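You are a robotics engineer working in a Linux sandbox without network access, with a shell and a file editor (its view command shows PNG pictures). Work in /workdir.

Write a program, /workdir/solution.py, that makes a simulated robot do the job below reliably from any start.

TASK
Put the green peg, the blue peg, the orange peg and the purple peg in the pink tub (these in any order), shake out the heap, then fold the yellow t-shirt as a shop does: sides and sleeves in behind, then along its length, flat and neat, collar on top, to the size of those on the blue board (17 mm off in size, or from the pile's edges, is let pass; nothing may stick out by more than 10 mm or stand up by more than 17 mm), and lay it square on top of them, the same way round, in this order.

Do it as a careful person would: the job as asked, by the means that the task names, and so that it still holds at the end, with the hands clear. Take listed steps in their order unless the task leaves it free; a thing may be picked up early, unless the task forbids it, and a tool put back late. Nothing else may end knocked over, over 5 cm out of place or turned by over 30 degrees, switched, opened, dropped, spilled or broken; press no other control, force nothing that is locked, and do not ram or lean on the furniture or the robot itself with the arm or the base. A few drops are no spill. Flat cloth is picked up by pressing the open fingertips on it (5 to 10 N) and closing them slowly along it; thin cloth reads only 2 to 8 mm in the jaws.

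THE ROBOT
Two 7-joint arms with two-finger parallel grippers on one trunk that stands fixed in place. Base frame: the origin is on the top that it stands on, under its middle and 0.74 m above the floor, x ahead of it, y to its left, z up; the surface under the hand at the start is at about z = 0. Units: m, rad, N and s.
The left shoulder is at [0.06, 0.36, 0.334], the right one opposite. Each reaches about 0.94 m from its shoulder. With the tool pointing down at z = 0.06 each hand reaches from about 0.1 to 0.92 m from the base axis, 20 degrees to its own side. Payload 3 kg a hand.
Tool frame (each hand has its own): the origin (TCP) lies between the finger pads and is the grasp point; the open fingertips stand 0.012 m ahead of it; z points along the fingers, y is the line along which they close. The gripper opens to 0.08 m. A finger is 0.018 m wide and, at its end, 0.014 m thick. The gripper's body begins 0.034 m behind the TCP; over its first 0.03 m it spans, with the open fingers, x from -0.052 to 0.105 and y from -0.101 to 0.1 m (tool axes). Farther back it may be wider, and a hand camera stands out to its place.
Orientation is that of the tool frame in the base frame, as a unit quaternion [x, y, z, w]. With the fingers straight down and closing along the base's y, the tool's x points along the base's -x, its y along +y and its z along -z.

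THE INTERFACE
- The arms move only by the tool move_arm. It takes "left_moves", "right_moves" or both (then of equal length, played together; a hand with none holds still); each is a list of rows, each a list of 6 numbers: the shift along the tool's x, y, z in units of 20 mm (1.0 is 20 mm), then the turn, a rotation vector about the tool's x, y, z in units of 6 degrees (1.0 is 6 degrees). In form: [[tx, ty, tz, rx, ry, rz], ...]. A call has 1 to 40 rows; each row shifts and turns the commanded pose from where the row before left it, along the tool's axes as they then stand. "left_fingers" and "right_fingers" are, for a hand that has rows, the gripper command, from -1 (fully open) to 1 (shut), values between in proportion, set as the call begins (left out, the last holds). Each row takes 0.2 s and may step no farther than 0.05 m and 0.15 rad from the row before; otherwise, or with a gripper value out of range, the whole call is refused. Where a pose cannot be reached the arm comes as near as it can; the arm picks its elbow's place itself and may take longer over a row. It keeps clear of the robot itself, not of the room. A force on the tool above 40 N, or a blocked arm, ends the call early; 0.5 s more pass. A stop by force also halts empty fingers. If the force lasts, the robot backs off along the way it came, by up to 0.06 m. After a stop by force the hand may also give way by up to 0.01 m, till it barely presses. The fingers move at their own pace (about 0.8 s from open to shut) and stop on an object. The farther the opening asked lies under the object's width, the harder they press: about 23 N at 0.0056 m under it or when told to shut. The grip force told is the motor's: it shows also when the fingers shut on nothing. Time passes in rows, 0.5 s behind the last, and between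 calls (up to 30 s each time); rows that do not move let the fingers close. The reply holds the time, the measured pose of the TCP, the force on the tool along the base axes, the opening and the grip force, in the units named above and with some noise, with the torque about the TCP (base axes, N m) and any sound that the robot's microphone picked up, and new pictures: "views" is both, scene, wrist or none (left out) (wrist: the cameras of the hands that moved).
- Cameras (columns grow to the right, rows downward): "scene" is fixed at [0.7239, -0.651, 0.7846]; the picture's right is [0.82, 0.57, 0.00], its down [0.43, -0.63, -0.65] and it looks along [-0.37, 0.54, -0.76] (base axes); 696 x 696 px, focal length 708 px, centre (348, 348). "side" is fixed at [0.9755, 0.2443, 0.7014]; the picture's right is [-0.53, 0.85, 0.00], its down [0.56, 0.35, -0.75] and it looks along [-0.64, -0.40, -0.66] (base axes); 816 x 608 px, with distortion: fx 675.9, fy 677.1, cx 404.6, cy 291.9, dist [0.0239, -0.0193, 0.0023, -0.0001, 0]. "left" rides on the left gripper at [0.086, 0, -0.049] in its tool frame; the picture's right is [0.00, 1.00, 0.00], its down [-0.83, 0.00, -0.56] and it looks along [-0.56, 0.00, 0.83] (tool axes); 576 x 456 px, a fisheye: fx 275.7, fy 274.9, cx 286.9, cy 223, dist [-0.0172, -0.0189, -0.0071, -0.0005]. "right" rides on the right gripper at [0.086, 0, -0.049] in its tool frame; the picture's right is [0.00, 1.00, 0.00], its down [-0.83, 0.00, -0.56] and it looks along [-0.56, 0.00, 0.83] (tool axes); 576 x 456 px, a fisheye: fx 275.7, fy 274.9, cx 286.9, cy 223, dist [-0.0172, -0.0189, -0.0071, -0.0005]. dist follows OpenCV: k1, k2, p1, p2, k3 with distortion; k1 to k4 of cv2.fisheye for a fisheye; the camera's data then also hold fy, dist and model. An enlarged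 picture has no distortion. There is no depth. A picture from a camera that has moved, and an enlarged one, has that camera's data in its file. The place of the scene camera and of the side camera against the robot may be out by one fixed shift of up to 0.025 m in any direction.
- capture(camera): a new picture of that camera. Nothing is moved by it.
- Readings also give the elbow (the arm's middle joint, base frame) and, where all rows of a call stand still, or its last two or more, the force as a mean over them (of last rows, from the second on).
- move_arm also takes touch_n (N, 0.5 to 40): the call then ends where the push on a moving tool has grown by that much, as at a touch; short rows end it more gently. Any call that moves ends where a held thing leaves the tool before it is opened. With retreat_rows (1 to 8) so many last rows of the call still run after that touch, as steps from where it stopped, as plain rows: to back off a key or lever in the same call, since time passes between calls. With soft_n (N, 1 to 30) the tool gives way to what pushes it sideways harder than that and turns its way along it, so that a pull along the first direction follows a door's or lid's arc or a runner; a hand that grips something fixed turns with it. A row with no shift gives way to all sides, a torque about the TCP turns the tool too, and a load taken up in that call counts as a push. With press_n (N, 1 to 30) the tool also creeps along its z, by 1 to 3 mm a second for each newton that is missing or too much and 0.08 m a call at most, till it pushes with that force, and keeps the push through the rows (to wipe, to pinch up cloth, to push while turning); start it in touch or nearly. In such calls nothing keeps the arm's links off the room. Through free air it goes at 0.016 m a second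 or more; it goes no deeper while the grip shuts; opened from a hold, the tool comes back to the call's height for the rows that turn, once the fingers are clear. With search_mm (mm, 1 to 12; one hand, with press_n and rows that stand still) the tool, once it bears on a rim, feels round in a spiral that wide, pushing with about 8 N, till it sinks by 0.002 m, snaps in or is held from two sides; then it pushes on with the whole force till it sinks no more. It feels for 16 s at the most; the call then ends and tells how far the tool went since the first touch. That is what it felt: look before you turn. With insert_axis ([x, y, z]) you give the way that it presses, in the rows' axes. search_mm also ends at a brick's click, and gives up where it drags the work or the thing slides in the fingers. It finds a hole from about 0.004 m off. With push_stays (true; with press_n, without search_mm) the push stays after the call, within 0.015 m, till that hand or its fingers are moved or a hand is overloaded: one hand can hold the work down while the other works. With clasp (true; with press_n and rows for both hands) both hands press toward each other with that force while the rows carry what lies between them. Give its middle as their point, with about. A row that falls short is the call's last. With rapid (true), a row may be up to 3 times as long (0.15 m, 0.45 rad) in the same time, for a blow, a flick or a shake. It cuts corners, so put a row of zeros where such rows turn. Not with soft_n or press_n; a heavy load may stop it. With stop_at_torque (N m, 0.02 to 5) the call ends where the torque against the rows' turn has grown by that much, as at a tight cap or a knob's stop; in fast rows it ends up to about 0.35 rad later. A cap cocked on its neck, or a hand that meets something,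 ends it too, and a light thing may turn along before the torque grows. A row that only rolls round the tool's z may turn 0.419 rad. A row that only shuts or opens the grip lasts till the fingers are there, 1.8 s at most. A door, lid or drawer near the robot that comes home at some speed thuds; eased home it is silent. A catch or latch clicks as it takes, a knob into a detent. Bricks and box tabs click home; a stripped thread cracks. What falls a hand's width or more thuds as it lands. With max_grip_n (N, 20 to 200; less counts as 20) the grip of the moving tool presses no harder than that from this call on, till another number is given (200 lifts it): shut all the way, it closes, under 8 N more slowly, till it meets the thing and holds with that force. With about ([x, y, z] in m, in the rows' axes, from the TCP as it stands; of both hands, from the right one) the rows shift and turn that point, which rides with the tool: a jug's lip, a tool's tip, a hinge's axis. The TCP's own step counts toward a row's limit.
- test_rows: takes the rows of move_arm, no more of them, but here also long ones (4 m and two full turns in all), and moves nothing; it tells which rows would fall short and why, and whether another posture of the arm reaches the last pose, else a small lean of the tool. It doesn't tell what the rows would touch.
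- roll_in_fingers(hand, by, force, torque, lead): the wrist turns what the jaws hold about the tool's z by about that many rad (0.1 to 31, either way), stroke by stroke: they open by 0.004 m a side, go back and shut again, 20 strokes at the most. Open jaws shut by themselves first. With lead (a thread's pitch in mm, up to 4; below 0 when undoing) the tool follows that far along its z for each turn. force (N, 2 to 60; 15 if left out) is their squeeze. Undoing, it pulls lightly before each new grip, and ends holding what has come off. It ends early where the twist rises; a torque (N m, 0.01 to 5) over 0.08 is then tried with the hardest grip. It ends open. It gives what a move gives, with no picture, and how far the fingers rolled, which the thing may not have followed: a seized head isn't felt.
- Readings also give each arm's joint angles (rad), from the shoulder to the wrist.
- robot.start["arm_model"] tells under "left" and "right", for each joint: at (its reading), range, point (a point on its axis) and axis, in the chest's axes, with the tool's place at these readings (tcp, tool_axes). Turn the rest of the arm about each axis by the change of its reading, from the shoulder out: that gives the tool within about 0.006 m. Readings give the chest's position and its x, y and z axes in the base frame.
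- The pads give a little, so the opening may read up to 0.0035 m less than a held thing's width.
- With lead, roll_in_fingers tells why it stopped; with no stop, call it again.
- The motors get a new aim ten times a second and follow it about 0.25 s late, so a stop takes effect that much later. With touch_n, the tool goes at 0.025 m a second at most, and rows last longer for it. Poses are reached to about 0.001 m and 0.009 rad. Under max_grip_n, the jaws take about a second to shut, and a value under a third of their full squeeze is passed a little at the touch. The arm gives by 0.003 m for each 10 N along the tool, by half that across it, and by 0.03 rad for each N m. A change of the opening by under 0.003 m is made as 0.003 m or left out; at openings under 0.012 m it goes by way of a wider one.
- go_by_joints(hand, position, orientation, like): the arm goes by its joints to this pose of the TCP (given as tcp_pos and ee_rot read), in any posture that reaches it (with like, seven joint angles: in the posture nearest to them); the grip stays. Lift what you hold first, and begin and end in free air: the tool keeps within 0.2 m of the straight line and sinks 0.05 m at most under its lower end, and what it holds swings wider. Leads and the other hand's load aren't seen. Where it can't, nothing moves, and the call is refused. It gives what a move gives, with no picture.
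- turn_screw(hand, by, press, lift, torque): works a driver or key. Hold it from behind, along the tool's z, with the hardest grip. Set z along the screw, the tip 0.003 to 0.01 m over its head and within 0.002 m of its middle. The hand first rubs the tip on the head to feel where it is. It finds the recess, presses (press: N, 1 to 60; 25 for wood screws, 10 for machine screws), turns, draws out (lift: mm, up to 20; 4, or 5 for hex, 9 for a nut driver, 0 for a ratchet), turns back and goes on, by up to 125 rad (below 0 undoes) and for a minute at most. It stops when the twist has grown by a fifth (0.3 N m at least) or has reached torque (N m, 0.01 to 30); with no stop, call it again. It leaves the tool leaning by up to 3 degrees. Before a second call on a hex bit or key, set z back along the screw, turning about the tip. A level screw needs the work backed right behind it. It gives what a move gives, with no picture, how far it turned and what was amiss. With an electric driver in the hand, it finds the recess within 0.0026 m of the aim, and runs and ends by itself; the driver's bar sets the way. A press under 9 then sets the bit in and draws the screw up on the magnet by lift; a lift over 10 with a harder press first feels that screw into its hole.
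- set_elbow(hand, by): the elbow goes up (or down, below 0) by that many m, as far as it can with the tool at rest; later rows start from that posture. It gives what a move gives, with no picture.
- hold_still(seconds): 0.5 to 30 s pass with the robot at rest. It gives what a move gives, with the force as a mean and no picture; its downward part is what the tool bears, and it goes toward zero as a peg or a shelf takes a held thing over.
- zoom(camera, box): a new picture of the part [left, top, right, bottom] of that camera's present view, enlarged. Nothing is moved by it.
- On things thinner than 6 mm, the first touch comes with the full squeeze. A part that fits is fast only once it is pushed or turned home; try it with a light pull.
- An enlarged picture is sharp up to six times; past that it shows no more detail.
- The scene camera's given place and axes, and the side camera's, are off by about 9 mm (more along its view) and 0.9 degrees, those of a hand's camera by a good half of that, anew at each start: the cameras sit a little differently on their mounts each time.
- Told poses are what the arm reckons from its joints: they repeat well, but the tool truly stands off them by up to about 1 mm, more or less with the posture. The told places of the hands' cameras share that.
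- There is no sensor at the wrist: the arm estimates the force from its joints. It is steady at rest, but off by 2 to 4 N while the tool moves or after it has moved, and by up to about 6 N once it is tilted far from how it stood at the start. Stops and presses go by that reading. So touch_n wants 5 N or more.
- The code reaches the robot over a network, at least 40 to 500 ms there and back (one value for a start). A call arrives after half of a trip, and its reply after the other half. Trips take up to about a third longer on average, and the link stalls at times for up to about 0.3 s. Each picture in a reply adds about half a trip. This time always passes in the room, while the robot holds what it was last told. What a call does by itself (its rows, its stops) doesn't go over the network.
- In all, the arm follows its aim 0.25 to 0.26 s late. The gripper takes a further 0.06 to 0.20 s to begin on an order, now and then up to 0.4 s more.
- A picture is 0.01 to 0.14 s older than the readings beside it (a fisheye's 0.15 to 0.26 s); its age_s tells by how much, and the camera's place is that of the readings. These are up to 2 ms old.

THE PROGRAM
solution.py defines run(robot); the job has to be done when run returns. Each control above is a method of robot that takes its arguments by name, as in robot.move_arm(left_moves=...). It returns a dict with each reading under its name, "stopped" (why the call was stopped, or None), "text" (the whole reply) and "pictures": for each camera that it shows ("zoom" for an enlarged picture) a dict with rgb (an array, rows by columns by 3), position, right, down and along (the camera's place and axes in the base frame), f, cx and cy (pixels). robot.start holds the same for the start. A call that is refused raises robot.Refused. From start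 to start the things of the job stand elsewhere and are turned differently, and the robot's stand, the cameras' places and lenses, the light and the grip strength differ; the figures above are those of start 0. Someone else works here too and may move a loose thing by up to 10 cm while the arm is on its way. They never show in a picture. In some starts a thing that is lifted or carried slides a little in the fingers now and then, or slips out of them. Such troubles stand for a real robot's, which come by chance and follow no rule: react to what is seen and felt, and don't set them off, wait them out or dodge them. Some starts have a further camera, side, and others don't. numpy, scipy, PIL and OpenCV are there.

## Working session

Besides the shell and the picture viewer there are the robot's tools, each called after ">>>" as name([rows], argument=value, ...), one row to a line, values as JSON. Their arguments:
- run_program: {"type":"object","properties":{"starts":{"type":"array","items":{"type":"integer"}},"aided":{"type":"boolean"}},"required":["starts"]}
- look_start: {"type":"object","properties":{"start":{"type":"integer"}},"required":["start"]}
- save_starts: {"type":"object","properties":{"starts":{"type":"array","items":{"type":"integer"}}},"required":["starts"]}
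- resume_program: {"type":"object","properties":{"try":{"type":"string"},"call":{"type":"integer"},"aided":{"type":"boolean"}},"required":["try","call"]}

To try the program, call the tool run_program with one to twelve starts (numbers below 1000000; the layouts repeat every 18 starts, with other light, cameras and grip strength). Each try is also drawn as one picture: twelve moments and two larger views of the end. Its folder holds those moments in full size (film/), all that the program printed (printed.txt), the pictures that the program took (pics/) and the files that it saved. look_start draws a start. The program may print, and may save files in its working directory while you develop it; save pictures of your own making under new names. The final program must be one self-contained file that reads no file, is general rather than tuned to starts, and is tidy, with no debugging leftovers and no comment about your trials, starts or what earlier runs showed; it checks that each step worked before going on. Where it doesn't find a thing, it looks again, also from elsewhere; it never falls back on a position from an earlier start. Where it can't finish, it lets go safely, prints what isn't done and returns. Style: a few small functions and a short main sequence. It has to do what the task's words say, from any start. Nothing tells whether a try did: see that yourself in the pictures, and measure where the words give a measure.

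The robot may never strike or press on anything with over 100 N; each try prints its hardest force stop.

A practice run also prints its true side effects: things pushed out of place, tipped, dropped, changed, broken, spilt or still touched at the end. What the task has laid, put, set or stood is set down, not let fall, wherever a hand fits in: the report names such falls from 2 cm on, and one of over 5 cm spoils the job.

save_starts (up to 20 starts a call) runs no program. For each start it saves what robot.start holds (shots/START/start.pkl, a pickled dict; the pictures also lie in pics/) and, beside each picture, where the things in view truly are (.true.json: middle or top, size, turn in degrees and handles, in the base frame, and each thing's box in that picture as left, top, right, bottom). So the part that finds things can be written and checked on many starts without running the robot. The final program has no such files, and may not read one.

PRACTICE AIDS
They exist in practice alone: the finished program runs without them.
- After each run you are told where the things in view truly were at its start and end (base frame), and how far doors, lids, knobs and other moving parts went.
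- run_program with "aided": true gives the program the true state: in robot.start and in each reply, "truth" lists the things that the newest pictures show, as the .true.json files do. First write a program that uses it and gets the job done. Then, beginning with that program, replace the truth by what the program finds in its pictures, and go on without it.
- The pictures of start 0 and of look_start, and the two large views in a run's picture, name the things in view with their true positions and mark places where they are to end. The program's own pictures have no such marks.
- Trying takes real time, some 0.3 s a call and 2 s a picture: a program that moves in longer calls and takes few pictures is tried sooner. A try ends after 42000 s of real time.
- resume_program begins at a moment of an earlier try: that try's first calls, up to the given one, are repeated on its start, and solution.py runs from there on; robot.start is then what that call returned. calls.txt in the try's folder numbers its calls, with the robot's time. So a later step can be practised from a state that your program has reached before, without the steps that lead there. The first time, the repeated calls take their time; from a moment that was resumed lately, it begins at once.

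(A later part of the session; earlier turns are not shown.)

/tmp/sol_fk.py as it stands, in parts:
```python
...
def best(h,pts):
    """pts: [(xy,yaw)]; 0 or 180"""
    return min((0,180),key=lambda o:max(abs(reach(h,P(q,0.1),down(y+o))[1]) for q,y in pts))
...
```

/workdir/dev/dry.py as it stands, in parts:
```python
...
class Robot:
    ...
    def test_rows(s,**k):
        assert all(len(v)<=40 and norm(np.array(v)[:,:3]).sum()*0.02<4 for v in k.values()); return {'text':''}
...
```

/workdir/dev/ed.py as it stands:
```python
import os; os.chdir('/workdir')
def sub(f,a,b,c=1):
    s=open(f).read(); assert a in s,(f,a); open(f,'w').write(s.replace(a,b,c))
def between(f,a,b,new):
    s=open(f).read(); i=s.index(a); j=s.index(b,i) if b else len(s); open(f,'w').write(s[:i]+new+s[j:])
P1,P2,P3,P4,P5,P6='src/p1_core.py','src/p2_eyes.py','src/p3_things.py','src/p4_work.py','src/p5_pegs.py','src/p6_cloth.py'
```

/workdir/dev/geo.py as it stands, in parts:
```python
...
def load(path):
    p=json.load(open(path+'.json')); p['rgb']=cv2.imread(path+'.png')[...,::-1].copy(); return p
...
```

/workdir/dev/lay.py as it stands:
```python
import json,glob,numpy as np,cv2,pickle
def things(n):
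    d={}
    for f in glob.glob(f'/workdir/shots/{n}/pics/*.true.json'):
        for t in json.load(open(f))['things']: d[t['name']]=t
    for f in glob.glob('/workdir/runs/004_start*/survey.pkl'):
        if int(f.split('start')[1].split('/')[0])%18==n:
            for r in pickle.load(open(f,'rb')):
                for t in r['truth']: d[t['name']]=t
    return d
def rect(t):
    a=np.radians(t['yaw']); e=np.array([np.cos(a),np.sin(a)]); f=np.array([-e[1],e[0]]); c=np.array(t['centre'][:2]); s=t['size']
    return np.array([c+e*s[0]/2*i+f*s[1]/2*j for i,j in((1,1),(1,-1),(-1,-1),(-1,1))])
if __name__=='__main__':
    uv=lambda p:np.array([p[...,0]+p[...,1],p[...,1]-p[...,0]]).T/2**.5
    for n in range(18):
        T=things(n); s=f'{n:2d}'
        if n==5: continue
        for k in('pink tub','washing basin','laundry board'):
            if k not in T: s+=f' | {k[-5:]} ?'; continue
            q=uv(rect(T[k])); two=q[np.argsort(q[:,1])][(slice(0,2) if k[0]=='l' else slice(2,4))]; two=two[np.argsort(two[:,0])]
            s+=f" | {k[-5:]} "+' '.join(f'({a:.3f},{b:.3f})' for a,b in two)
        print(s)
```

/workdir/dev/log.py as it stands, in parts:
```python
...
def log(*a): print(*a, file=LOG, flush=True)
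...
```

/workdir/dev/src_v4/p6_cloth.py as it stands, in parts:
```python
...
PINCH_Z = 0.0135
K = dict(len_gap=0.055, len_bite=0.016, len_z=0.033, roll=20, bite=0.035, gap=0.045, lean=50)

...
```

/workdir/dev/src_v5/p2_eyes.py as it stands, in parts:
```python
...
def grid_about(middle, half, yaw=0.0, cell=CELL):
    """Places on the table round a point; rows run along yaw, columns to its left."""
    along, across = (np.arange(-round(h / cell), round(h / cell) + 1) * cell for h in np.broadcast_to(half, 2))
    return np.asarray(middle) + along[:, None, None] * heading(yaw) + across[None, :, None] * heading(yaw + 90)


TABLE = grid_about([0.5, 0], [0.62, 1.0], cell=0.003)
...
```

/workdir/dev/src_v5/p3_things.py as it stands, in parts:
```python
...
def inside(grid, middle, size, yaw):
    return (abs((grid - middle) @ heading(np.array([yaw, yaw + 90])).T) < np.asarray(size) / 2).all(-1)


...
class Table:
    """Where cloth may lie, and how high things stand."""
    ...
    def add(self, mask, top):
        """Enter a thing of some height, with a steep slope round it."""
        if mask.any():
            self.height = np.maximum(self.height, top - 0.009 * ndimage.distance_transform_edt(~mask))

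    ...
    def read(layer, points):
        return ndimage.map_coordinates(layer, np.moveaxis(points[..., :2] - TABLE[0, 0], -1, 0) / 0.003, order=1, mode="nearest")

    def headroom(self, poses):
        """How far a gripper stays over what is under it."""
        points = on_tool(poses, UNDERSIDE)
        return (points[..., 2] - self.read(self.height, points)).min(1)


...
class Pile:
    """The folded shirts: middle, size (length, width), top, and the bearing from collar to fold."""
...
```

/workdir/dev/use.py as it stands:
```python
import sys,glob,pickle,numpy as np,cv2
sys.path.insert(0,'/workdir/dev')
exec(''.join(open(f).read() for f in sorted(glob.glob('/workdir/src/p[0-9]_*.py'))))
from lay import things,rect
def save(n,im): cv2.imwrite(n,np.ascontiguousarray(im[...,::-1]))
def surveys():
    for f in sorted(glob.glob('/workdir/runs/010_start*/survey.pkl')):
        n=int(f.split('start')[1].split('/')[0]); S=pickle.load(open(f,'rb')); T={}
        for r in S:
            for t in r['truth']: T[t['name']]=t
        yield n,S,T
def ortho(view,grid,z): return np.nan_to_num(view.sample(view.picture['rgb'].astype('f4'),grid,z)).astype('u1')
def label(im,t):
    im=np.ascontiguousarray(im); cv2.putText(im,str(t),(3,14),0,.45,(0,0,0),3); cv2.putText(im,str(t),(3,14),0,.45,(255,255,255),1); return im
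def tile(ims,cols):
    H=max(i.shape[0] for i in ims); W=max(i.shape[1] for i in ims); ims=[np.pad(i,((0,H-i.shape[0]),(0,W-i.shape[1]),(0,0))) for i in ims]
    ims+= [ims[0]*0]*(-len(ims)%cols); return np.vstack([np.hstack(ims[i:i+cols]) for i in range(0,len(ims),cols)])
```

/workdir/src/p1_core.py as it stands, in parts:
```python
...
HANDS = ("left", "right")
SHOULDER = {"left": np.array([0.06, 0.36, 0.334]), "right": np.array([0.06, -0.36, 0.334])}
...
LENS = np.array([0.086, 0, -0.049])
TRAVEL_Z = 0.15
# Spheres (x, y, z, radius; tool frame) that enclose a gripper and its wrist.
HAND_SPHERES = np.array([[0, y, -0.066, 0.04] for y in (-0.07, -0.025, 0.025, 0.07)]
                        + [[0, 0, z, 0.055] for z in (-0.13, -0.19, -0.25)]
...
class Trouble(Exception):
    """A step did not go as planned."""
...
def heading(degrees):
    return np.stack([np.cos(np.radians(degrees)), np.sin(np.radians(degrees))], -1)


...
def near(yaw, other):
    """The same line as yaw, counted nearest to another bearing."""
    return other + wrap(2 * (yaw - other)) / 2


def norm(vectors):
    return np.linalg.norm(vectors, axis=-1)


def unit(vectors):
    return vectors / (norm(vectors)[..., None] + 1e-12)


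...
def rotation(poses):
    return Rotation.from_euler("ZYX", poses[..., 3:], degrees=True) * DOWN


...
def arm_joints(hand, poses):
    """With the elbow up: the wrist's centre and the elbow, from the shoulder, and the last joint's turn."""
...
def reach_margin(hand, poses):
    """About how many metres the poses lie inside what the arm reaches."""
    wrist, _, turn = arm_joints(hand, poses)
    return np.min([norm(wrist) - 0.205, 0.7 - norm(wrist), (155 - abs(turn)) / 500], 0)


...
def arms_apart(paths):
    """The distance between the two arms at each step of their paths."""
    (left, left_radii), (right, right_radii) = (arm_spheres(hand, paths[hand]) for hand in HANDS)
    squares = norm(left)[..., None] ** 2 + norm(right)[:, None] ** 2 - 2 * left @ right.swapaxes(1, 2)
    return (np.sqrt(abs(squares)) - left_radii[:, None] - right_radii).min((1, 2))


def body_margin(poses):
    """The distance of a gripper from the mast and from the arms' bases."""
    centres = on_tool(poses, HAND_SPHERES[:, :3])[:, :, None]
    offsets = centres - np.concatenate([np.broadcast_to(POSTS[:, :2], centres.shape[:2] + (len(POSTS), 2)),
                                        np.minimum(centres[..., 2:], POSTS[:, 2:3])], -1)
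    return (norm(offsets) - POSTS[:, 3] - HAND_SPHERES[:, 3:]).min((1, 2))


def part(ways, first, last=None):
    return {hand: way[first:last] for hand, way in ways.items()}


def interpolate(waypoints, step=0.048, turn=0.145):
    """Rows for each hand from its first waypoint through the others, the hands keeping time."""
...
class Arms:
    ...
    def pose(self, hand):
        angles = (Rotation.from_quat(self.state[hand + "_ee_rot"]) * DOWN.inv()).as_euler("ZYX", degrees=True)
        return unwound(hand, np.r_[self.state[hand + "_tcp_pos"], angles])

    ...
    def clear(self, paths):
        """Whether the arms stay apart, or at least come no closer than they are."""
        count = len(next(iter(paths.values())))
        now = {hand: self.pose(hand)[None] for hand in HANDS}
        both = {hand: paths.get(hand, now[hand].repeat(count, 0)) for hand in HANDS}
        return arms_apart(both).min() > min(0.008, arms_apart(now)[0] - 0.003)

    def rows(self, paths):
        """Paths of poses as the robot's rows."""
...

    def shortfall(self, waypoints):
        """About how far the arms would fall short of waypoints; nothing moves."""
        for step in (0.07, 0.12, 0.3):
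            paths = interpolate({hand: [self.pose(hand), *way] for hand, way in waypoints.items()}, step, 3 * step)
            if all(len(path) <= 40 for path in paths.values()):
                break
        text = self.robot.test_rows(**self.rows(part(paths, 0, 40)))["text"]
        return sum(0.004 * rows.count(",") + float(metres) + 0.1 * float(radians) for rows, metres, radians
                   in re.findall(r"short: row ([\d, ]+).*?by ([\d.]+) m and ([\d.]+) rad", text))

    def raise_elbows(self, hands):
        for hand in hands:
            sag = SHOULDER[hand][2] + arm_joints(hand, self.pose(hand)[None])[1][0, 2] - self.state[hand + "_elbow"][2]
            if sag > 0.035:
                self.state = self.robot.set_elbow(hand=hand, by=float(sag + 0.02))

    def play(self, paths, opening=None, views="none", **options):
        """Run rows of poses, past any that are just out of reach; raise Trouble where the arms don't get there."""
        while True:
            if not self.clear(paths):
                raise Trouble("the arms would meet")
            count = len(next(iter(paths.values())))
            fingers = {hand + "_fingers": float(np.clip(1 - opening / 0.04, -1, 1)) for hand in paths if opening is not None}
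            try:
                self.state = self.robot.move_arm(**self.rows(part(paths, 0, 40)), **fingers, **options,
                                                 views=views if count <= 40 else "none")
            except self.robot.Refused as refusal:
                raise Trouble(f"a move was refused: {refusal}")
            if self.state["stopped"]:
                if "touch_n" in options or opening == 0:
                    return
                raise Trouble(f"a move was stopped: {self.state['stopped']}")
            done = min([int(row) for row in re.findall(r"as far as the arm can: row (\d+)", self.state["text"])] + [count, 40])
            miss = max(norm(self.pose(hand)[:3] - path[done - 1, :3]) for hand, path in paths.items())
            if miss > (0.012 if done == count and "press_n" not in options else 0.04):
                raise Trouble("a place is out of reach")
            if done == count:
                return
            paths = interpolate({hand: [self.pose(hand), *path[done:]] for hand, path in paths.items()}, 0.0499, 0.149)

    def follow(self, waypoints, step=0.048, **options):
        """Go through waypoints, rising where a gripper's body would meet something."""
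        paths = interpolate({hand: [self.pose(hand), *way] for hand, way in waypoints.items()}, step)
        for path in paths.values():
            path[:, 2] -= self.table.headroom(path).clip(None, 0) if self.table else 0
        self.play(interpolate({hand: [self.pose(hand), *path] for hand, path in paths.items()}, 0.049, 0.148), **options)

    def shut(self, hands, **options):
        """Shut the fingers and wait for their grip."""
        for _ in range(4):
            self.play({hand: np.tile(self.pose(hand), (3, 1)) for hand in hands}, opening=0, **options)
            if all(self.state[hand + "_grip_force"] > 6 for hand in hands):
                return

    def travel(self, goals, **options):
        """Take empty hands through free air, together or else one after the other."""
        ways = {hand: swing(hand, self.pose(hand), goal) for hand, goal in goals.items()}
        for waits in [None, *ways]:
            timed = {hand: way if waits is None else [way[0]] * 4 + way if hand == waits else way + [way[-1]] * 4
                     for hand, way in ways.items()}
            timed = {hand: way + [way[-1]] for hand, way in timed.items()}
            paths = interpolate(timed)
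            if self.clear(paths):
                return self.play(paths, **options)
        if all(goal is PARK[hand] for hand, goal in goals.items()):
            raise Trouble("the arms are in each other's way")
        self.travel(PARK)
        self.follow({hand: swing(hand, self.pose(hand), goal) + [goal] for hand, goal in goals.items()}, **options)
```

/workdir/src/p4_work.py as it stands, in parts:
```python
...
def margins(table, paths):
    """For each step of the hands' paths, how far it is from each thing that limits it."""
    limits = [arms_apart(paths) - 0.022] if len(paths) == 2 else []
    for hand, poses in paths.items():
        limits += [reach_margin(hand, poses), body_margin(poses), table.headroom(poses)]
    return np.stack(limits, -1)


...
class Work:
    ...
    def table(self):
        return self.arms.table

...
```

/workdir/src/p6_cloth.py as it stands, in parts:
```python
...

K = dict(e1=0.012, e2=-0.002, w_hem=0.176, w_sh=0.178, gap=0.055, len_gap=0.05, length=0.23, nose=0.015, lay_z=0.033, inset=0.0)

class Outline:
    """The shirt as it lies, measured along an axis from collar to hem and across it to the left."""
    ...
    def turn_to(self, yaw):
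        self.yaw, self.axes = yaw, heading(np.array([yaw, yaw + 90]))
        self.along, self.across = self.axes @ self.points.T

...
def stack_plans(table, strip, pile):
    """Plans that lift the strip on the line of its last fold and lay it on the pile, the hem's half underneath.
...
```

View /workdir/dev/v/a.jpg

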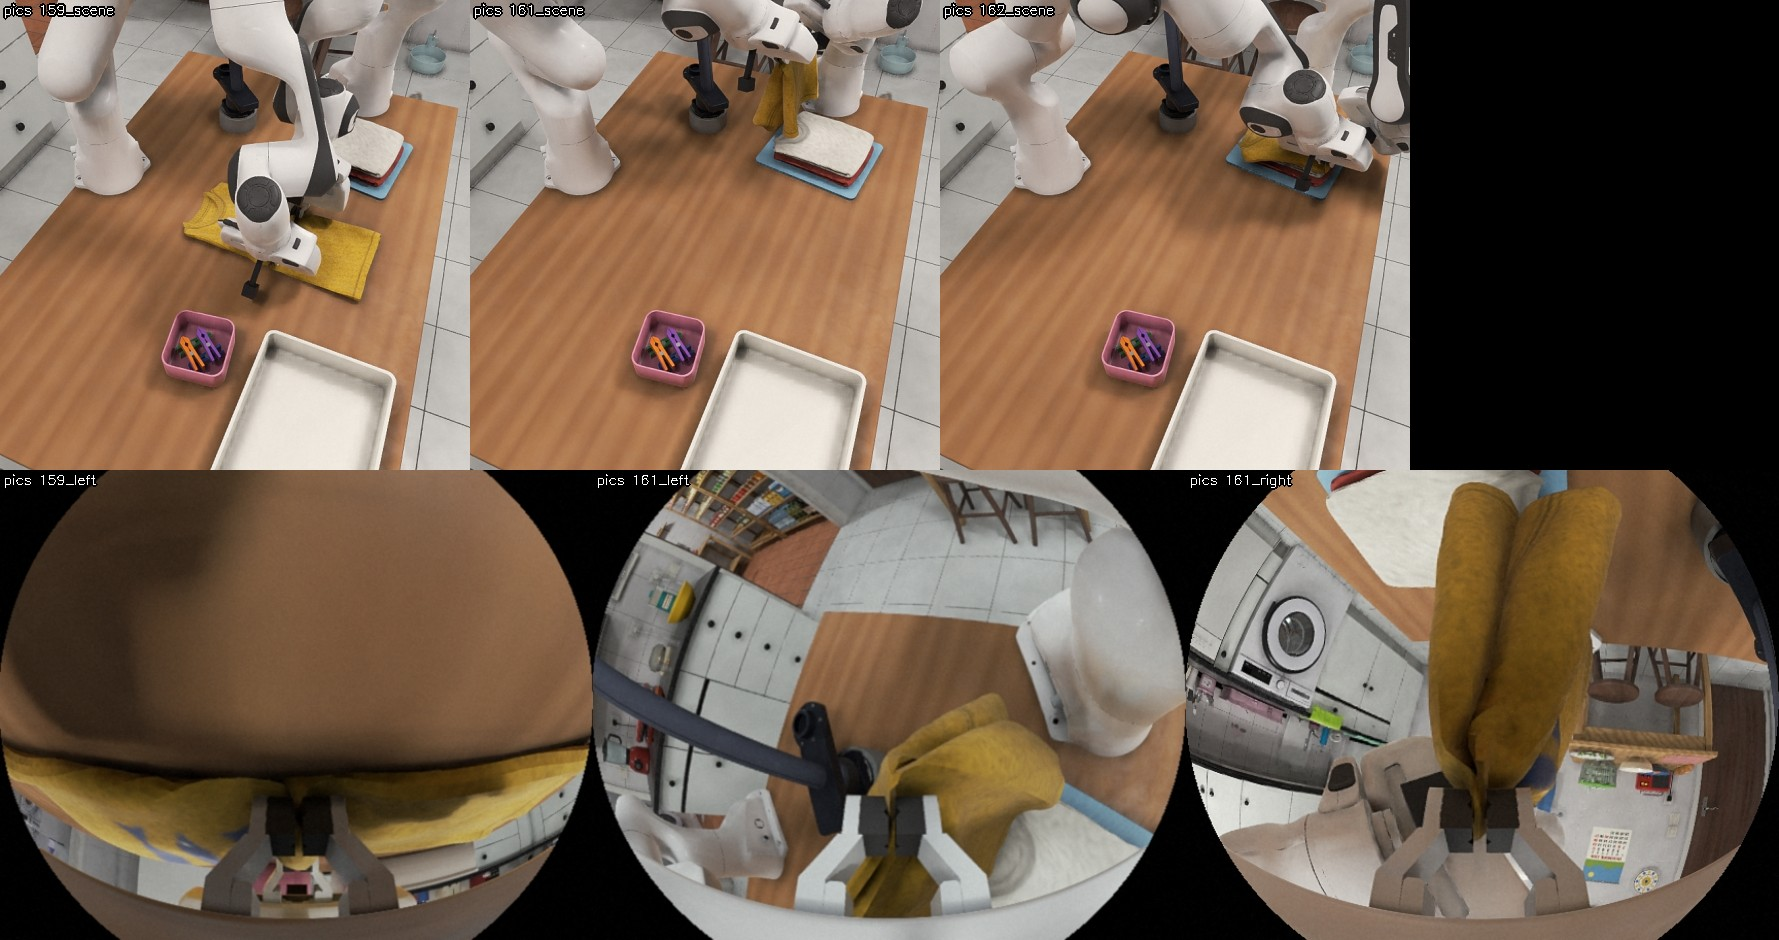

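```bash
cd /workdir && grep -E "^(93|95|97|98|100|103|105|106) " runs/018_start183/log.txt | sed 's/ F\[[^]]*\]//g' | cut -c1-330; grep -E "^(124|126|128|129|130) " runs/018_start182/log.txt | sed 's/ F\[[^]]*\]//g' | cut -c1-330; python3 - <<'E'
import pickle,numpy as np
S=pickle.load(open('/workdir/shots/0/start.pkl','rb')) if __import__('os').path.exists('/workdir/shots/0/start.pkl') else None
m=S['arm_model']
for h in ('left','right'):
    print(h, {k:v for k,v in m[h].items() if k!='joints'} if isinstance(m[h],dict) else '')
    for j in (m[h]['joints'] if isinstance(m[h],dict) else m[h]): print('  ',j)
E
cat dev/t_arm.py | head -40
```

```text
93 move_arm ready/go/travel/play t=290.1 real=2485  | l36 [0.3034, -0.0066, 0.1016] [133, 24, 0] g0.0399 0.1 el[0.19, 0.28, 0.62] | r36 [0.3976, -0.1105, 0.0984] [132, -22, 0] g0.04 0.1 el[0.21, -0.36, 0.62]
95 move_arm stack/pinch/follow/play t=292.1 real=2514  | l5 [0.3034, -0.0057, 0.0185] [132, 25, 0] g0.0398 0.1 el[0.27, 0.26, 0.57] | r5 [0.3987, -0.1111, 0.0184] [132, -22, 0] g0.04 0.2 el[0.28, -0.36, 0.57]
97 move_arm fold_shirt/stack/follow/play t=300.8 real=2738  | l23 [0.0863, 0.1253, 0.3089] [133, -28, 48] g0.0044 28.1 el[0.22, 0.64, 0.31] | r23 [0.1374, 0.0136, 0.3104] [118, -50, -6] g0.0043 23.0 el[-0.22, -0.37, 0.5]
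98 move_arm fold_shirt/stack/follow/play t=301.8 real=2754  | l3 [0.0797, 0.1296, 0.31] [132, -31, 48] g0.0044 27.3 el[0.22, 0.64, 0.31] | r3 [0.1275, 0.0178, 0.3107] [119, -51, -5] g0.0043 23.0 el[-0.22, -0.37, 0.5]
100 move_arm fold_shirt/stack/follow/play t=303.8 real=2786  | l2 [0.0703, 0.1346, 0.3117] [130, -34, 48] g0.0044 27.9 el[0.22, 0.64, 0.31] | r2 [0.1176, 0.0224, 0.3115] [119, -51, -5] g0.0043 22.1 el[-0.22, -0.38, 0.5]
103 move_arm fold_shirt/stack/follow/play t=306.6 real=2843  | l2 [0.061, 0.1399, 0.3128] [128, -37, 48] g0.0044 27.3 el[0.23, 0.64, 0.31] | r2 [0.101, 0.0313, 0.3118] [119, -52, -3] g0.0043 22.6 el[-0.22, -0.38, 0.5]
105 move_arm fold_shirt/stack/follow/play t=308.5 real=2876  | l1 [0.058, 0.1418, 0.3136] [128, -39, 48] g0.0044 27.9 el[0.23, 0.64, 0.31] | r1 [0.0994, 0.0314, 0.3115] [119, -53, -3] g0.0043 23.2 el[-0.22, -0.39, 0.5]
106 move_arm fold_shirt/let_go/follow/play t=310.1 real=2911  | l13 [0.0878, 0.0622, 0.3124] [128, -39, 49] g0.0044 28.0 el[0.3, 0.57, 0.41] | r13 [0.1162, -0.0127, 0.3132] [119, -53, -3] g0.0043 22.8 el[-0.18, -0.45, 0.54]
124 move_arm ready/go/travel/play t=377.7 real=2922  | l24 [0.3565, -0.0158, 0.1008] [-49, -18, 0] g0.0355 0.0 el[0.15, 0.23, 0.62] | r24 [0.4503, -0.124, 0.1] [131, -18, 0] g0.0348 0.0 el[0.16, -0.23, 0.62]
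126 move_arm stack/pinch/follow/play t=379.6 real=2958  | l5 [0.3568, -0.0151, 0.018] [-49, -18, 0] g0.0355 0.1 el[0.19, 0.18, 0.57] | r5 [0.4516, -0.1232, 0.017] [131, -18, 0] g0.0348 0.0 el[0.19, -0.16, 0.56]
128 move_arm fold_shirt/stack/follow/play t=387.5 real=3151  | l19 [0.0963, 0.2009, 0.3099] [-56, 36, -47] g0.0024 25.0 el[-0.01, 0.57, 0.57] | r19 [0.1773, 0.0822, 0.31] [123, -36, -14] g0.0046 23.8 el[0.12, -0.43, 0.65]
129 move_arm stack/lay_down/follow/play t=388.5 real=3174  | l1 [0.1002, 0.2024, 0.2724] [-56, 39, -47] g0.0024 24.7 el[0.01, 0.55, 0.59] | r1 [0.1831, 0.0847, 0.2723] [123, -38, -15] g0.0046 23.7 el[0.16, -0.4, 0.64]
130 move_arm lay_down/lay_down/follow/play t=391.5 real=3253  | l9 [0.276, 0.326, 0.0838] [-55, 20, -48] g0.0024 24.6 el[0.19, 0.26, 0.62] | r9 [0.3579, 0.2062, 0.0857] [124, -27, -12] g0.0046 23.7 el[0.26, -0.2, 0.54]
left {'at': [0.48799, 0.23928, 0.08762, 1.91218, -0.02496, 0.991, 0.58783], 'range': [[-2.86234, 2.86234], [-1.72788, 1.72788], [-2.86234, 2.86234], [0.10472, 3.03687], [-2.86234, 2.86234], [-0.57596, 3.12414], [-3.64774, 2.07694]], 'point': [[0.06, 0.36, 0.0], [0.06, 0.36, 0.0], [0.1262, 0.3249, 0.307], [0.1933, 0.2811, 0.2875], [0.4996, 0.0799, 0.1462], [0.4996, 0.0799, 0.1462], [0.5729, 0.0311, 0.0393]], 'axis': [[0.0, 0.0, -1.0], [0.4689, 0.8833, 0.0], [-0.2094, 0.1111, -0.9715], [0.5422, 0.84, -0.0207], [-0.6967, 0.4632, 0.5477], [0.5537, 0.8327, 0.0001], [-0.0002, 0.0001, 1.0]], 'slides': [False, False, False, False, False, False, False], 'tcp': [0.5729, 0.0311, -0.0607], 'tool_axes': [[-1.0, -0.001, -0.0002], [-0.001, 1.0, -0.0001], [0.0002, -0.0001, -1.0]]}
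from use import *
for n,S,T in surveys():
    if n not in (108,111): continue
    for r in S:
        a=Arms(type('R',(),{'start':r}))
        for h in HANDS:
            p=a.pose(h)[None]; w,e,b,t=arm_joints(h,p); q=r[h+'_joint angles']
            print(h,p[0].round(2),'elbow err',np.round(e[0]+SHOULDER[h]-r[h+'_elbow'],3),'bend %.0f/%.0f'%(b[0],np.degrees(q[5])),'turn %.0f (%.0f) q7 %.0f'%(t[0],wrist_turn(h,p)[0],np.degrees(q[6])+45))Traceback (most recent call last):
  File "<stdin>", line 6, in <module>
KeyError: 'joints'
```

```bash
cd /workdir/dev && cat > /tmp/k.py <<'E'
import sys; sys.path.insert(0,'/workdir/dev')
from use import *
def aj(hand, poses, rot, bias, it=6):
    frames = rotation(poses).as_matrix(); axis = frames[..., 2]
    flange = poses[:, :3] - 0.207 * axis - SHOULDER[hand]
    forearm = unit(flange * [1, 1, 0]) - [0, 0, 0.6]
    for _ in range(it):
        offset = unit(forearm - axis * np.sum(forearm * axis, 1, keepdims=True))
        wrist = flange - 0.088 * offset
        along = np.clip((norm(wrist) ** 2 - 0.0476) / (2 * norm(wrist)), -0.32, 0.32)[:, None]
        up = unit([0, 0, 1] - unit(wrist) * unit(wrist)[:, 2:])
        elbow = unit(wrist) * along + up * np.sqrt(0.3266 ** 2 - along ** 2)
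        forearm = unit(wrist - elbow)
        forearm = unit(forearm + rot * np.cross(np.cross(up, unit(wrist)), forearm)+bias*up)
    return norm(wrist)[0].round(3), (elbow[0]+SHOULDER[hand]).round(2), round(float(np.degrees(np.arccos(np.sum(forearm*axis,1)))[0]))
for h,p in [('left',[.168,.076,.306,-215,0,43]),('left',[.0863,.1253,.3089,133,-28,48]),('left',[.033,.158,.312,-234,-44,50]),('left',[.086,.185,.217,-235,-42,46]),('left',[.0963,.2009,.31,-56,36,-47]),('left',[.1002,.2024,.2724,-56,39,-47]),
  ('right',[.1374,.0136,.31,118,-50,-6]),('right',[.2027,-.1196,.0813,-136,-4,1]),('right',[.2093,-.143,.0556,-140,-7,0]),('right',[.1955,-.1753,.15,74,13,-2])]:
    p=np.array([p],float); print(h,p[0],aj(h,p,.215,0),aj(h,p,.215,0,3)[0],aj(h,p,0,0)[0],aj(h,p,0,.1,3)[0])
E
python3 /tmp/k.py
```

```text
left [ 1.68e-01  7.60e-02  3.06e-01 -2.15e+02  0.00e+00  4.30e+01] (np.float64(0.218), array([-0.07,  0.51,  0.59]), 59) 0.219 0.211 0.211
left [ 8.630e-02  1.253e-01  3.089e-01  1.330e+02 -2.800e+01  4.800e+01] (np.float64(0.228), array([-0.08,  0.5 ,  0.6 ]), 91) 0.228 0.222 0.221
left [ 3.30e-02  1.58e-01  3.12e-01 -2.34e+02 -4.40e+01  5.00e+01] (np.float64(0.218), array([-0.08,  0.5 ,  0.6 ]), 103) 0.217 0.211 0.21
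left [ 8.60e-02  1.85e-01  2.17e-01 -2.35e+02 -4.20e+01  4.60e+01] (np.float64(0.217), array([-0.01,  0.42,  0.65]), 89) 0.217 0.213 0.212
left [  0.0963   0.2009   0.31   -56.      36.     -47.    ] (np.float64(0.244), array([-0.1 ,  0.46,  0.6 ]), 108) 0.244 0.24 0.24
left [  0.1002   0.2024   0.2724 -56.      39.     -47.    ] (np.float64(0.233), array([-0.06,  0.44,  0.63]), 102) 0.232 0.23 0.229
right [ 1.374e-01  1.360e-02  3.100e-01  1.180e+02 -5.000e+01 -6.000e+00] (np.float64(0.239), array([ 0.03, -0.5 ,  0.63]), 26) 0.238 0.217 0.218
right [ 2.027e-01 -1.196e-01  8.130e-02 -1.360e+02 -4.000e+00  1.000e+00] (np.float64(0.21), array([ 0.09, -0.31,  0.66]), 15) 0.21 0.21 0.21
right [ 2.093e-01 -1.430e-01  5.560e-02 -1.400e+02 -7.000e+00  0.000e+00] (np.float64(0.211), array([ 0.11, -0.28,  0.65]), 11) 0.211 0.21 0.21
right [ 0.1955 -0.1753  0.15   74.     13.     -2.    ] (np.float64(0.189), array([ 0.01, -0.44,  0.65]), 45) 0.189 0.189 0.189
```

```bash
cd /workdir && cat dev/lay.py | head -30; PYTHONPATH=dev python3 - <<'E'
from ed import *
sub(P1,'TRAVEL_Z = 0.15\n','TRAVEL_Z = 0.15\nFOLDED = 0.228  # the least distance of a wrist from its shoulder\n')
sub(P1,'norm(wrist) - 0.205,','norm(wrist) - FOLDED,')
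sub(P1,'min(0.008, arms_apart(now)[0] - 0.003)','min(0.002, arms_apart(now)[0] - 0.003)')
between(P1,'    def shortfall(self','    def raise_elbows','''    def route(self, waypoints, step=0.048):
        """Rows through waypoints; they rise over things, and bulge where an arm would fold too tightly."""
        paths = interpolate({hand: [self.pose(hand), *way] for hand, way in waypoints.items()}, step)
        for hand, path in paths.items():
            cramp = (FOLDED - norm(arm_joints(hand, path[:-1])[0])).clip(0) if len(path) > 1 else np.zeros(0)
            path[:-1, :2] += 1.2 * cramp[:, None] * unit(path[:-1, :2] - SHOULDER[hand][:2])
            path[:, 2] -= self.table.headroom(path).clip(None, 0) if self.table else 0
        return interpolate({hand: [self.pose(hand), *path] for hand, path in paths.items()}, 0.049, 0.148)

    def shortfall(self, waypoints):
        """About how far the arms would fall short of waypoints; nothing moves."""
        for step in (0.048, 0.06, 0.08, 0.12, 0.3):
            paths = interpolate({hand: [self.pose(hand), *way] for hand, way in waypoints.items()}, step, 3 * step)
            if all(len(path) <= 40 for path in paths.values()):
                break
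        text = self.robot.test_rows(**self.rows(part(paths, 0, 40)))["text"]
        return sum(0.004 * rows.count(",") + float(metres) + 0.1 * float(radians) for rows, metres, radians
                   in re.findall(r"short: row ([\\d, ]+).*?by ([\\d.]+) m and ([\\d.]+) rad", text))

''')
sub(P1,'''        while True:
            if not self.clear(paths):''','''        for _ in range(6):
            if not self.clear(paths):''')
sub(P1,'''            if miss > (0.012 if done == count and "press_n" not in options else 0.04):
                raise Trouble("a place is out of reach")
            if done == count:
                return
            paths = interpolate({hand: [self.pose(hand), *path[done:]] for hand, path in paths.items()}, 0.0499, 0.149)
''','''            if done == count and miss < 0.012:
                return
            if done == count or miss > 0.03:
                break
            self.raise_elbows(paths)
            paths = interpolate({hand: [self.pose(hand), *path[done:]] for hand, path in paths.items()}, 0.0499, 0.149)
        raise Trouble("a place is out of reach")
''')
between(P1,'    def follow(self','    def shut(self','''    def follow(self, waypoints, step=0.048, **options):
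        self.play(self.route(waypoints, step), **options)

''')
sub(P1,'''            timed = {hand: way + [way[-1]] for hand, way in timed.items()}
            paths = interpolate(timed)
''','''            paths = self.route({hand: way[1:] + [way[-1]] for hand, way in timed.items()})
''')
sub(P4,'limits = [arms_apart(paths) - 0.022] if len(paths) == 2 else []','limits = [(arms_apart(paths) - 0.008) / 3] if len(paths) == 2 else []')
sub(P6,'len_gap=0.05,','len_gap=0.055,')
E
cat > dev/t_stack.py <<'E'
import use,time
from use import *
SV={n%18:S for n,S,T in surveys()}
class R: pass
only=[int(a) for a in sys.argv[1:] if a.isdigit()]
for n in only or range(18):
    if n==5: continue
    t=things(n); w=[v for k,v in t.items() if 'white' in k][0]
    pile=Pile.__new__(Pile); pile.middle=np.array(w[0][:2]); pile.yaw=near(w[1]-90,45); pile.size=np.array([.229,.189])
    tab=Table.__new__(Table); tab.height=np.zeros(TABLE.shape[:2]); tab.add(inside(TABLE,pile.middle,pile.size+0.01,pile.yaw),pile.top)
    s=Outline.__new__(Outline); yaw=45; s.points=grid_about(pile.middle+0.05*heading(yaw)-0.31*heading(yaw+90),[.224,.091],yaw).reshape(-1,2); s.turn_to(yaw)
    t0=time.time(); best=None
    for i,p in enumerate(stack_plans(tab,s,pile)):
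        if best is None or p.lack<best[1].lack-0.001: best=(i,p)
        if p.lack<0.002: break
    i,p=best; P=interpolate(part(p.ways,3))
    print(n,pile.middle,round(pile.yaw),'#%d lack %.3f cost %.0f t %.0f'%(i,p.lack,p.cost,time.time()-t0),'apart %.3f'%arms_apart(P).min(),'wrist',[norm(arm_joints(h,P[h])[0]).min().round(3).item() for h in HANDS],'body %.3f'%min(body_margin(P[h]).min() for h in HANDS),
      {h[0]:[tuple(q[3:].round().astype(int).tolist()) for q in p.ways[h][[6,10]]] for h in HANDS},flush=True)
E
```

```text
import json,glob,numpy as np,cv2,pickle
def things(n):
    d={}
    for f in glob.glob(f'/workdir/shots/{n}/pics/*.true.json'):
        for t in json.load(open(f))['things']: d[t['name']]=t
    for f in glob.glob('/workdir/runs/004_start*/survey.pkl'):
        if int(f.split('start')[1].split('/')[0])%18==n:
            for r in pickle.load(open(f,'rb')):
                for t in r['truth']: d[t['name']]=t
    return d
def rect(t):
    a=np.radians(t['yaw']); e=np.array([np.cos(a),np.sin(a)]); f=np.array([-e[1],e[0]]); c=np.array(t['centre'][:2]); s=t['size']
    return np.array([c+e*s[0]/2*i+f*s[1]/2*j for i,j in((1,1),(1,-1),(-1,-1),(-1,1))])
if __name__=='__main__':
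    uv=lambda p:np.array([p[...,0]+p[...,1],p[...,1]-p[...,0]]).T/2**.5
    for n in range(18):
        T=things(n); s=f'{n:2d}'
        if n==5: continue
        for k in('pink tub','washing basin','laundry board'):
            if k not in T: s+=f' | {k[-5:]} ?'; continue
            q=uv(rect(T[k])); two=q[np.argsort(q[:,1])][(slice(0,2) if k[0]=='l' else slice(2,4))]; two=two[np.argsort(two[:,0])]
            s+=f" | {k[-5:]} "+' '.join(f'({a:.3f},{b:.3f})' for a,b in two)
        print(s)
```

```bash
cd /workdir/dev && sed -i 's/pile.middle=np.array(w\[0\]\[:2\]); pile.yaw=near(w\[1\]-90,45)/pile.middle=np.array(w["centre"][:2]); pile.yaw=near(w["yaw"]-90,45)/' t_stack.py && (OMP_NUM_THREADS=1 timeout 550 python3 t_stack.py 0 1 2 3 4 6 7 8 > o1.txt 2>&1 & OMP_NUM_THREADS=1 timeout 550 python3 t_stack.py 9 10 11 12 13 14 15 16 17 > o2.txt 2>&1; wait; cat o1.txt o2.txt)
```

```text
0 [0.262 0.258] 45 #0 lack 0.000 cost 2 t 2 apart 0.018 wrist [0.234, 0.364] body 0.005 {'l': [(-39, 46, -36), (-45, 22, -47)], 'r': [(134, -35, -12), (135, -25, -9)]}
Traceback (most recent call last):
  File "/workdir/dev/t_stack.py", line 8, in <module>
    t=things(n); w=[v for k,v in t.items() if 'white' in k][0]
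                   ~~~~~~~~~~~~~~~~~~~~~~~~~~~~~~~~~~~~~~~~^^^
IndexError: list index out of range
Traceback (most recent call last):
  File "/workdir/dev/t_stack.py", line 8, in <module>
    t=things(n); w=[v for k,v in t.items() if 'white' in k][0]
                   ~~~~~~~~~~~~~~~~~~~~~~~~~~~~~~~~~~~~~~~~^^^
IndexError: list index out of range
```

```bash
cd /workdir/dev && sed -i "s/if 'white' in k\]\[0\]/if 'laundry board' in k][0]/" t_stack.py && (OMP_NUM_THREADS=1 timeout 550 python3 t_stack.py 1 2 3 4 6 7 8 > o1.txt 2>&1 & OMP_NUM_THREADS=1 timeout 550 python3 t_stack.py 9 10 11 12 13 14 15 16 17 > o2.txt 2>&1; wait; cat o1.txt o2.txt)
```

```text
Traceback (most recent call last):
  File "/workdir/dev/t_stack.py", line 8, in <module>
    t=things(n); w=[v for k,v in t.items() if 'laundry board' in k][0]
                   ~~~~~~~~~~~~~~~~~~~~~~~~~~~~~~~~~~~~~~~~~~~~~~~~^^^
IndexError: list index out of range
Traceback (most recent call last):
  File "/workdir/dev/t_stack.py", line 8, in <module>
    t=things(n); w=[v for k,v in t.items() if 'laundry board' in k][0]
                   ~~~~~~~~~~~~~~~~~~~~~~~~~~~~~~~~~~~~~~~~~~~~~~~~^^^
IndexError: list index out of range
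```

```bash
cd /workdir/dev && python3 - <<'E'
s=open('t_stack.py').read()
s=s.replace("SV={n%18:S for n,S,T in surveys()}","SV={n%18:T for n,S,T in surveys()}").replace("t=things(n); w=[v for k,v in t.items() if 'laundry board' in k][0]","t={**things(n),**SV.get(n,{})}\n    if 'laundry board' not in t: print(n,'?'); continue\n    w=t['laundry board']")
open('t_stack.py','w').write(s)
E
(OMP_NUM_THREADS=1 timeout 550 python3 t_stack.py 1 2 3 4 6 7 8 > o1.txt 2>&1 & OMP_NUM_THREADS=1 timeout 550 python3 t_stack.py 9 10 11 12 13 14 15 16 17 > o2.txt 2>&1; wait; cat o1.txt o2.txt)
```

```text
1 ?
2 [0.234 0.206] 35 #0 lack 0.000 cost 1 t 1 apart 0.020 wrist [0.233, 0.289] body 0.005 {'l': [(-62, 40, -52), (-55, 17, -47)], 'r': [(121, -29, -13), (125, -24, -9)]}
3 [0.172 0.154] 28 #0 lack 0.000 cost 9 t 1 apart 0.015 wrist [0.233, 0.233] body 0.005 {'l': [(-247, -49, 50), (-225, -40, 23)], 'r': [(118, -41, 0), (117, -31, -9)]}
4 [0.178 0.135] 30 #0 lack 0.000 cost 6 t 1 apart 0.019 wrist [0.233, 0.233] body 0.014 {'l': [(-239, -45, 43), (-225, -37, 23)], 'r': [(117, -33, 1), (108, -29, -12)]}
6 [0.268 0.242] 46 #0 lack 0.000 cost 1 t 0 apart 0.022 wrist [0.233, 0.353] body 0.005 {'l': [(-50, 36, -50), (-44, 20, -46)], 'r': [(135, -30, -14), (136, -24, -10)]}
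7 [0.27 0.24] 42 #0 lack 0.000 cost 1 t 1 apart 0.020 wrist [0.233, 0.365] body 0.005 {'l': [(-48, 39, -49), (-48, 20, -48)], 'r': [(131, -26, -9), (132, -24, -8)]}
8 [0.174 0.151] 26 #0 lack 0.000 cost 24 t 0 apart 0.021 wrist [0.233, 0.233] body 0.005 {'l': [(-70, 50, -54), (-64, 18, -47)], 'r': [(106, -45, 12), (116, -24, -9)]}
9 [0.263 0.276] 47 #0 lack 0.000 cost 3 t 1 apart 0.022 wrist [0.237, 0.367] body 0.005 {'l': [(-42, 53, -42), (-43, 23, -44)], 'r': [(135, -43, -17), (137, -28, -11)]}
10 ?
11 [0.218 0.205] 70 #4 lack 0.000 cost 70 t 4 apart 0.010 wrist [0.231, 0.279] body 0.001 {'l': [(-30, 37, -33), (-27, 45, -45)], 'r': [(129, -73, -45), (145, -49, -28)]}
12 [0.237 0.199] 41 #0 lack 0.000 cost 2 t 1 apart 0.021 wrist [0.233, 0.297] body 0.012 {'l': [(-63, 37, -62), (-49, 20, -49)], 'r': [(126, -27, -12), (131, -24, -9)]}
13 [0.241 0.234] 70 #0 lack 0.000 cost 17 t 2 apart 0.019 wrist [0.232, 0.314] body 0.003 {'l': [(-24, 51, -36), (-27, 38, -46)], 'r': [(141, -73, -46), (156, -36, -27)]}
14 ?
15 ?
16 ?
17 [0.206 0.199] 22 #0 lack 0.000 cost 9 t 0 apart 0.016 wrist [0.24, 0.258] body 0.005 {'l': [(-64, 58, -39), (-68, 18, -46)], 'r': [(96, -44, 7), (112, -24, -9)]}
```

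```bash
cd /workdir && python3 - <<'E'
import re,glob,collections
D=collections.defaultdict(list)
for f in sorted(glob.glob('runs/01[128]_start*/log.txt')):
    prev=''
    for l in open(f):
        m=re.match(r'(\d+) move_arm (\S+)',l)
        if m and ('shut' in m[2] or ('pinch' in m[2] and re.search(r'g0\.00',l))) and 'peg' not in m[2]:
            g=re.findall(r'\| (\w)\d+ \[[^,]*,[^,]*, ([\d.]+)\] \[[^,]*, (-?\d+), (-?\d+)\] F\[[^,]*,[^,]*, (-?[\d.]+)\] g([\d.]+) ([\d.]+)',l)
            g0=re.findall(r' g([\d.]+) ',prev)
            D[[p for p in m[2].split('/') if p not in('run','fold_shirt','MAIN')][0]].append(f.split('/')[1][-3:]+' '+' '.join(f"{h}:{float(o)*1000:.1f}(F{F},gap{float(a)*1000:.0f})" for (h,z,p,r,F,o,gf),a in zip(g,g0+g0)))
        if m: prev=l
for k,v in D.items():
    print(k); print('   '+'\n   '.join(' || '.join(v[i:i+2]) for i in range(0,len(v),2)))
E
```

```text
spread
   127 l:4.8(F5.9,gap50) r:3.5(F5.1,gap50) || 128 l:5.7(F4.7,gap50) r:3.2(F7.7,gap50)
   135 l:4.8(F3.3,gap50) r:3.4(F1.5,gap50) || 146 l:23.8(F2.3,gap50) r:22.9(F6.7,gap50)
   146 l:4.9(F2.6,gap24) r:3.8(F7.6,gap23) || 147 l:4.9(F3.3,gap50) r:4.1(F6.6,gap50)
   147 l:4.9(F3.4,gap5) r:4.1(F6.6,gap4) || 147 l:4.9(F3.6,gap5) r:4.1(F6.6,gap4)
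   149 l:8.6(F5.2,gap50) r:9.7(F4.3,gap50) || 149 l:4.6(F0.3,gap9) r:3.5(F7.4,gap10)
   150 l:15.6(F2.2,gap50) r:17.2(F6.3,gap50) || 150 l:4.4(F2.3,gap16) r:3.6(F7.4,gap17)
   153 l:31.3(F1.6,gap50) r:30.7(F4.8,gap50) || 153 l:4.6(F2.5,gap31) r:3.8(F3.9,gap31)
   180 l:5.0(F2.1,gap50) r:4.3(F3.9,gap50) || 182 l:4.3(F3.3,gap50) r:3.4(F3.2,gap50)
   183 l:4.9(F4.4,gap50) r:3.6(F5.5,gap50) || 184 l:4.6(F4.2,gap50) r:3.8(F2.4,gap50)
   189 l:5.0(F3.8,gap50) r:3.6(F4.7,gap50) || 191 l:4.7(F3.3,gap50) r:3.5(F3.9,gap50)
pull_out
   133 r:4.9(F6.4,gap50) || 144 r:4.1(F3.9,gap50)
   146 r:11.0(F13.6,gap50) || 146 r:5.2(F9.1,gap11)
   147 r:4.9(F11.8,gap50) || 149 l:18.9(F5.4,gap50)
   149 l:4.9(F6.5,gap19) || 150 r:4.4(F8.1,gap50)
   153 r:22.9(F8.2,gap50) || 153 r:4.2(F10.0,gap23)
   180 r:4.6(F4.6,gap50) || 182 r:4.3(F5.3,gap50)
   183 r:4.9(F8.1,gap50) || 184 r:4.3(F5.2,gap50)
   189 r:5.0(F9.4,gap50) || 191 r:4.7(F7.5,gap50)
lay_flat
   135 l:4.8(F10.8,gap46) r:3.2(F2.0,gap45) || 146 l:4.3(F5.2,gap44) r:4.3(F9.0,gap45)
   146 l:2.0(F5.4,gap4) r:1.7(F6.7,gap4) || 147 l:0.0(F5.1,gap45) r:0.0(F19.7,gap44)
   153 l:1.9(F5.4,gap45) r:1.9(F4.3,gap45) || 180 l:2.6(F5.2,gap45) r:2.3(F3.8,gap46)
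   182 l:3.1(F4.6,gap45) r:2.4(F4.0,gap45) || 183 l:2.5(F6.2,gap45) r:2.3(F3.6,gap45)
   184 l:3.0(F4.0,gap45) r:2.4(F1.9,gap45) || 189 l:3.0(F7.1,gap45) r:2.8(F6.1,gap45)
   191 l:2.5(F10.2,gap45) r:2.5(F3.9,gap46)
fold_under
   135 l:3.0(F6.0,gap55) r:3.4(F6.5,gap55)
fold_first_side
   153 l:12.6(F5.8,gap55) r:23.3(F9.5,gap55) || 153 l:2.5(F6.8,gap13) r:3.6(F6.6,gap23)
   182 l:3.6(F5.3,gap40) r:0.0(F-0.4,gap40) || 182 l:3.8(F6.2,gap40) r:3.1(F1.6,gap40)
   183 l:3.6(F5.5,gap55) r:3.6(F13.0,gap55)
fold_second_side
   153 l:30.0(F4.0,gap55) r:32.5(F13.7,gap55) || 153 l:2.5(F3.5,gap30) r:3.6(F11.1,gap32)
   182 l:3.6(F2.2,gap40) r:3.8(F10.7,gap40) || 183 l:3.9(F5.0,gap56) r:4.2(F11.3,gap55)
fold_length
   153 l:4.0(F38.2,gap40) r:3.4(F8.8,gap40)
stack
   153 l:3.2(F11.5,gap36) || 182 l:2.6(F7.6,gap36) r:4.6(F4.0,gap35)
   183 l:4.8(F10.3,gap40) r:4.6(F10.2,gap40)
```

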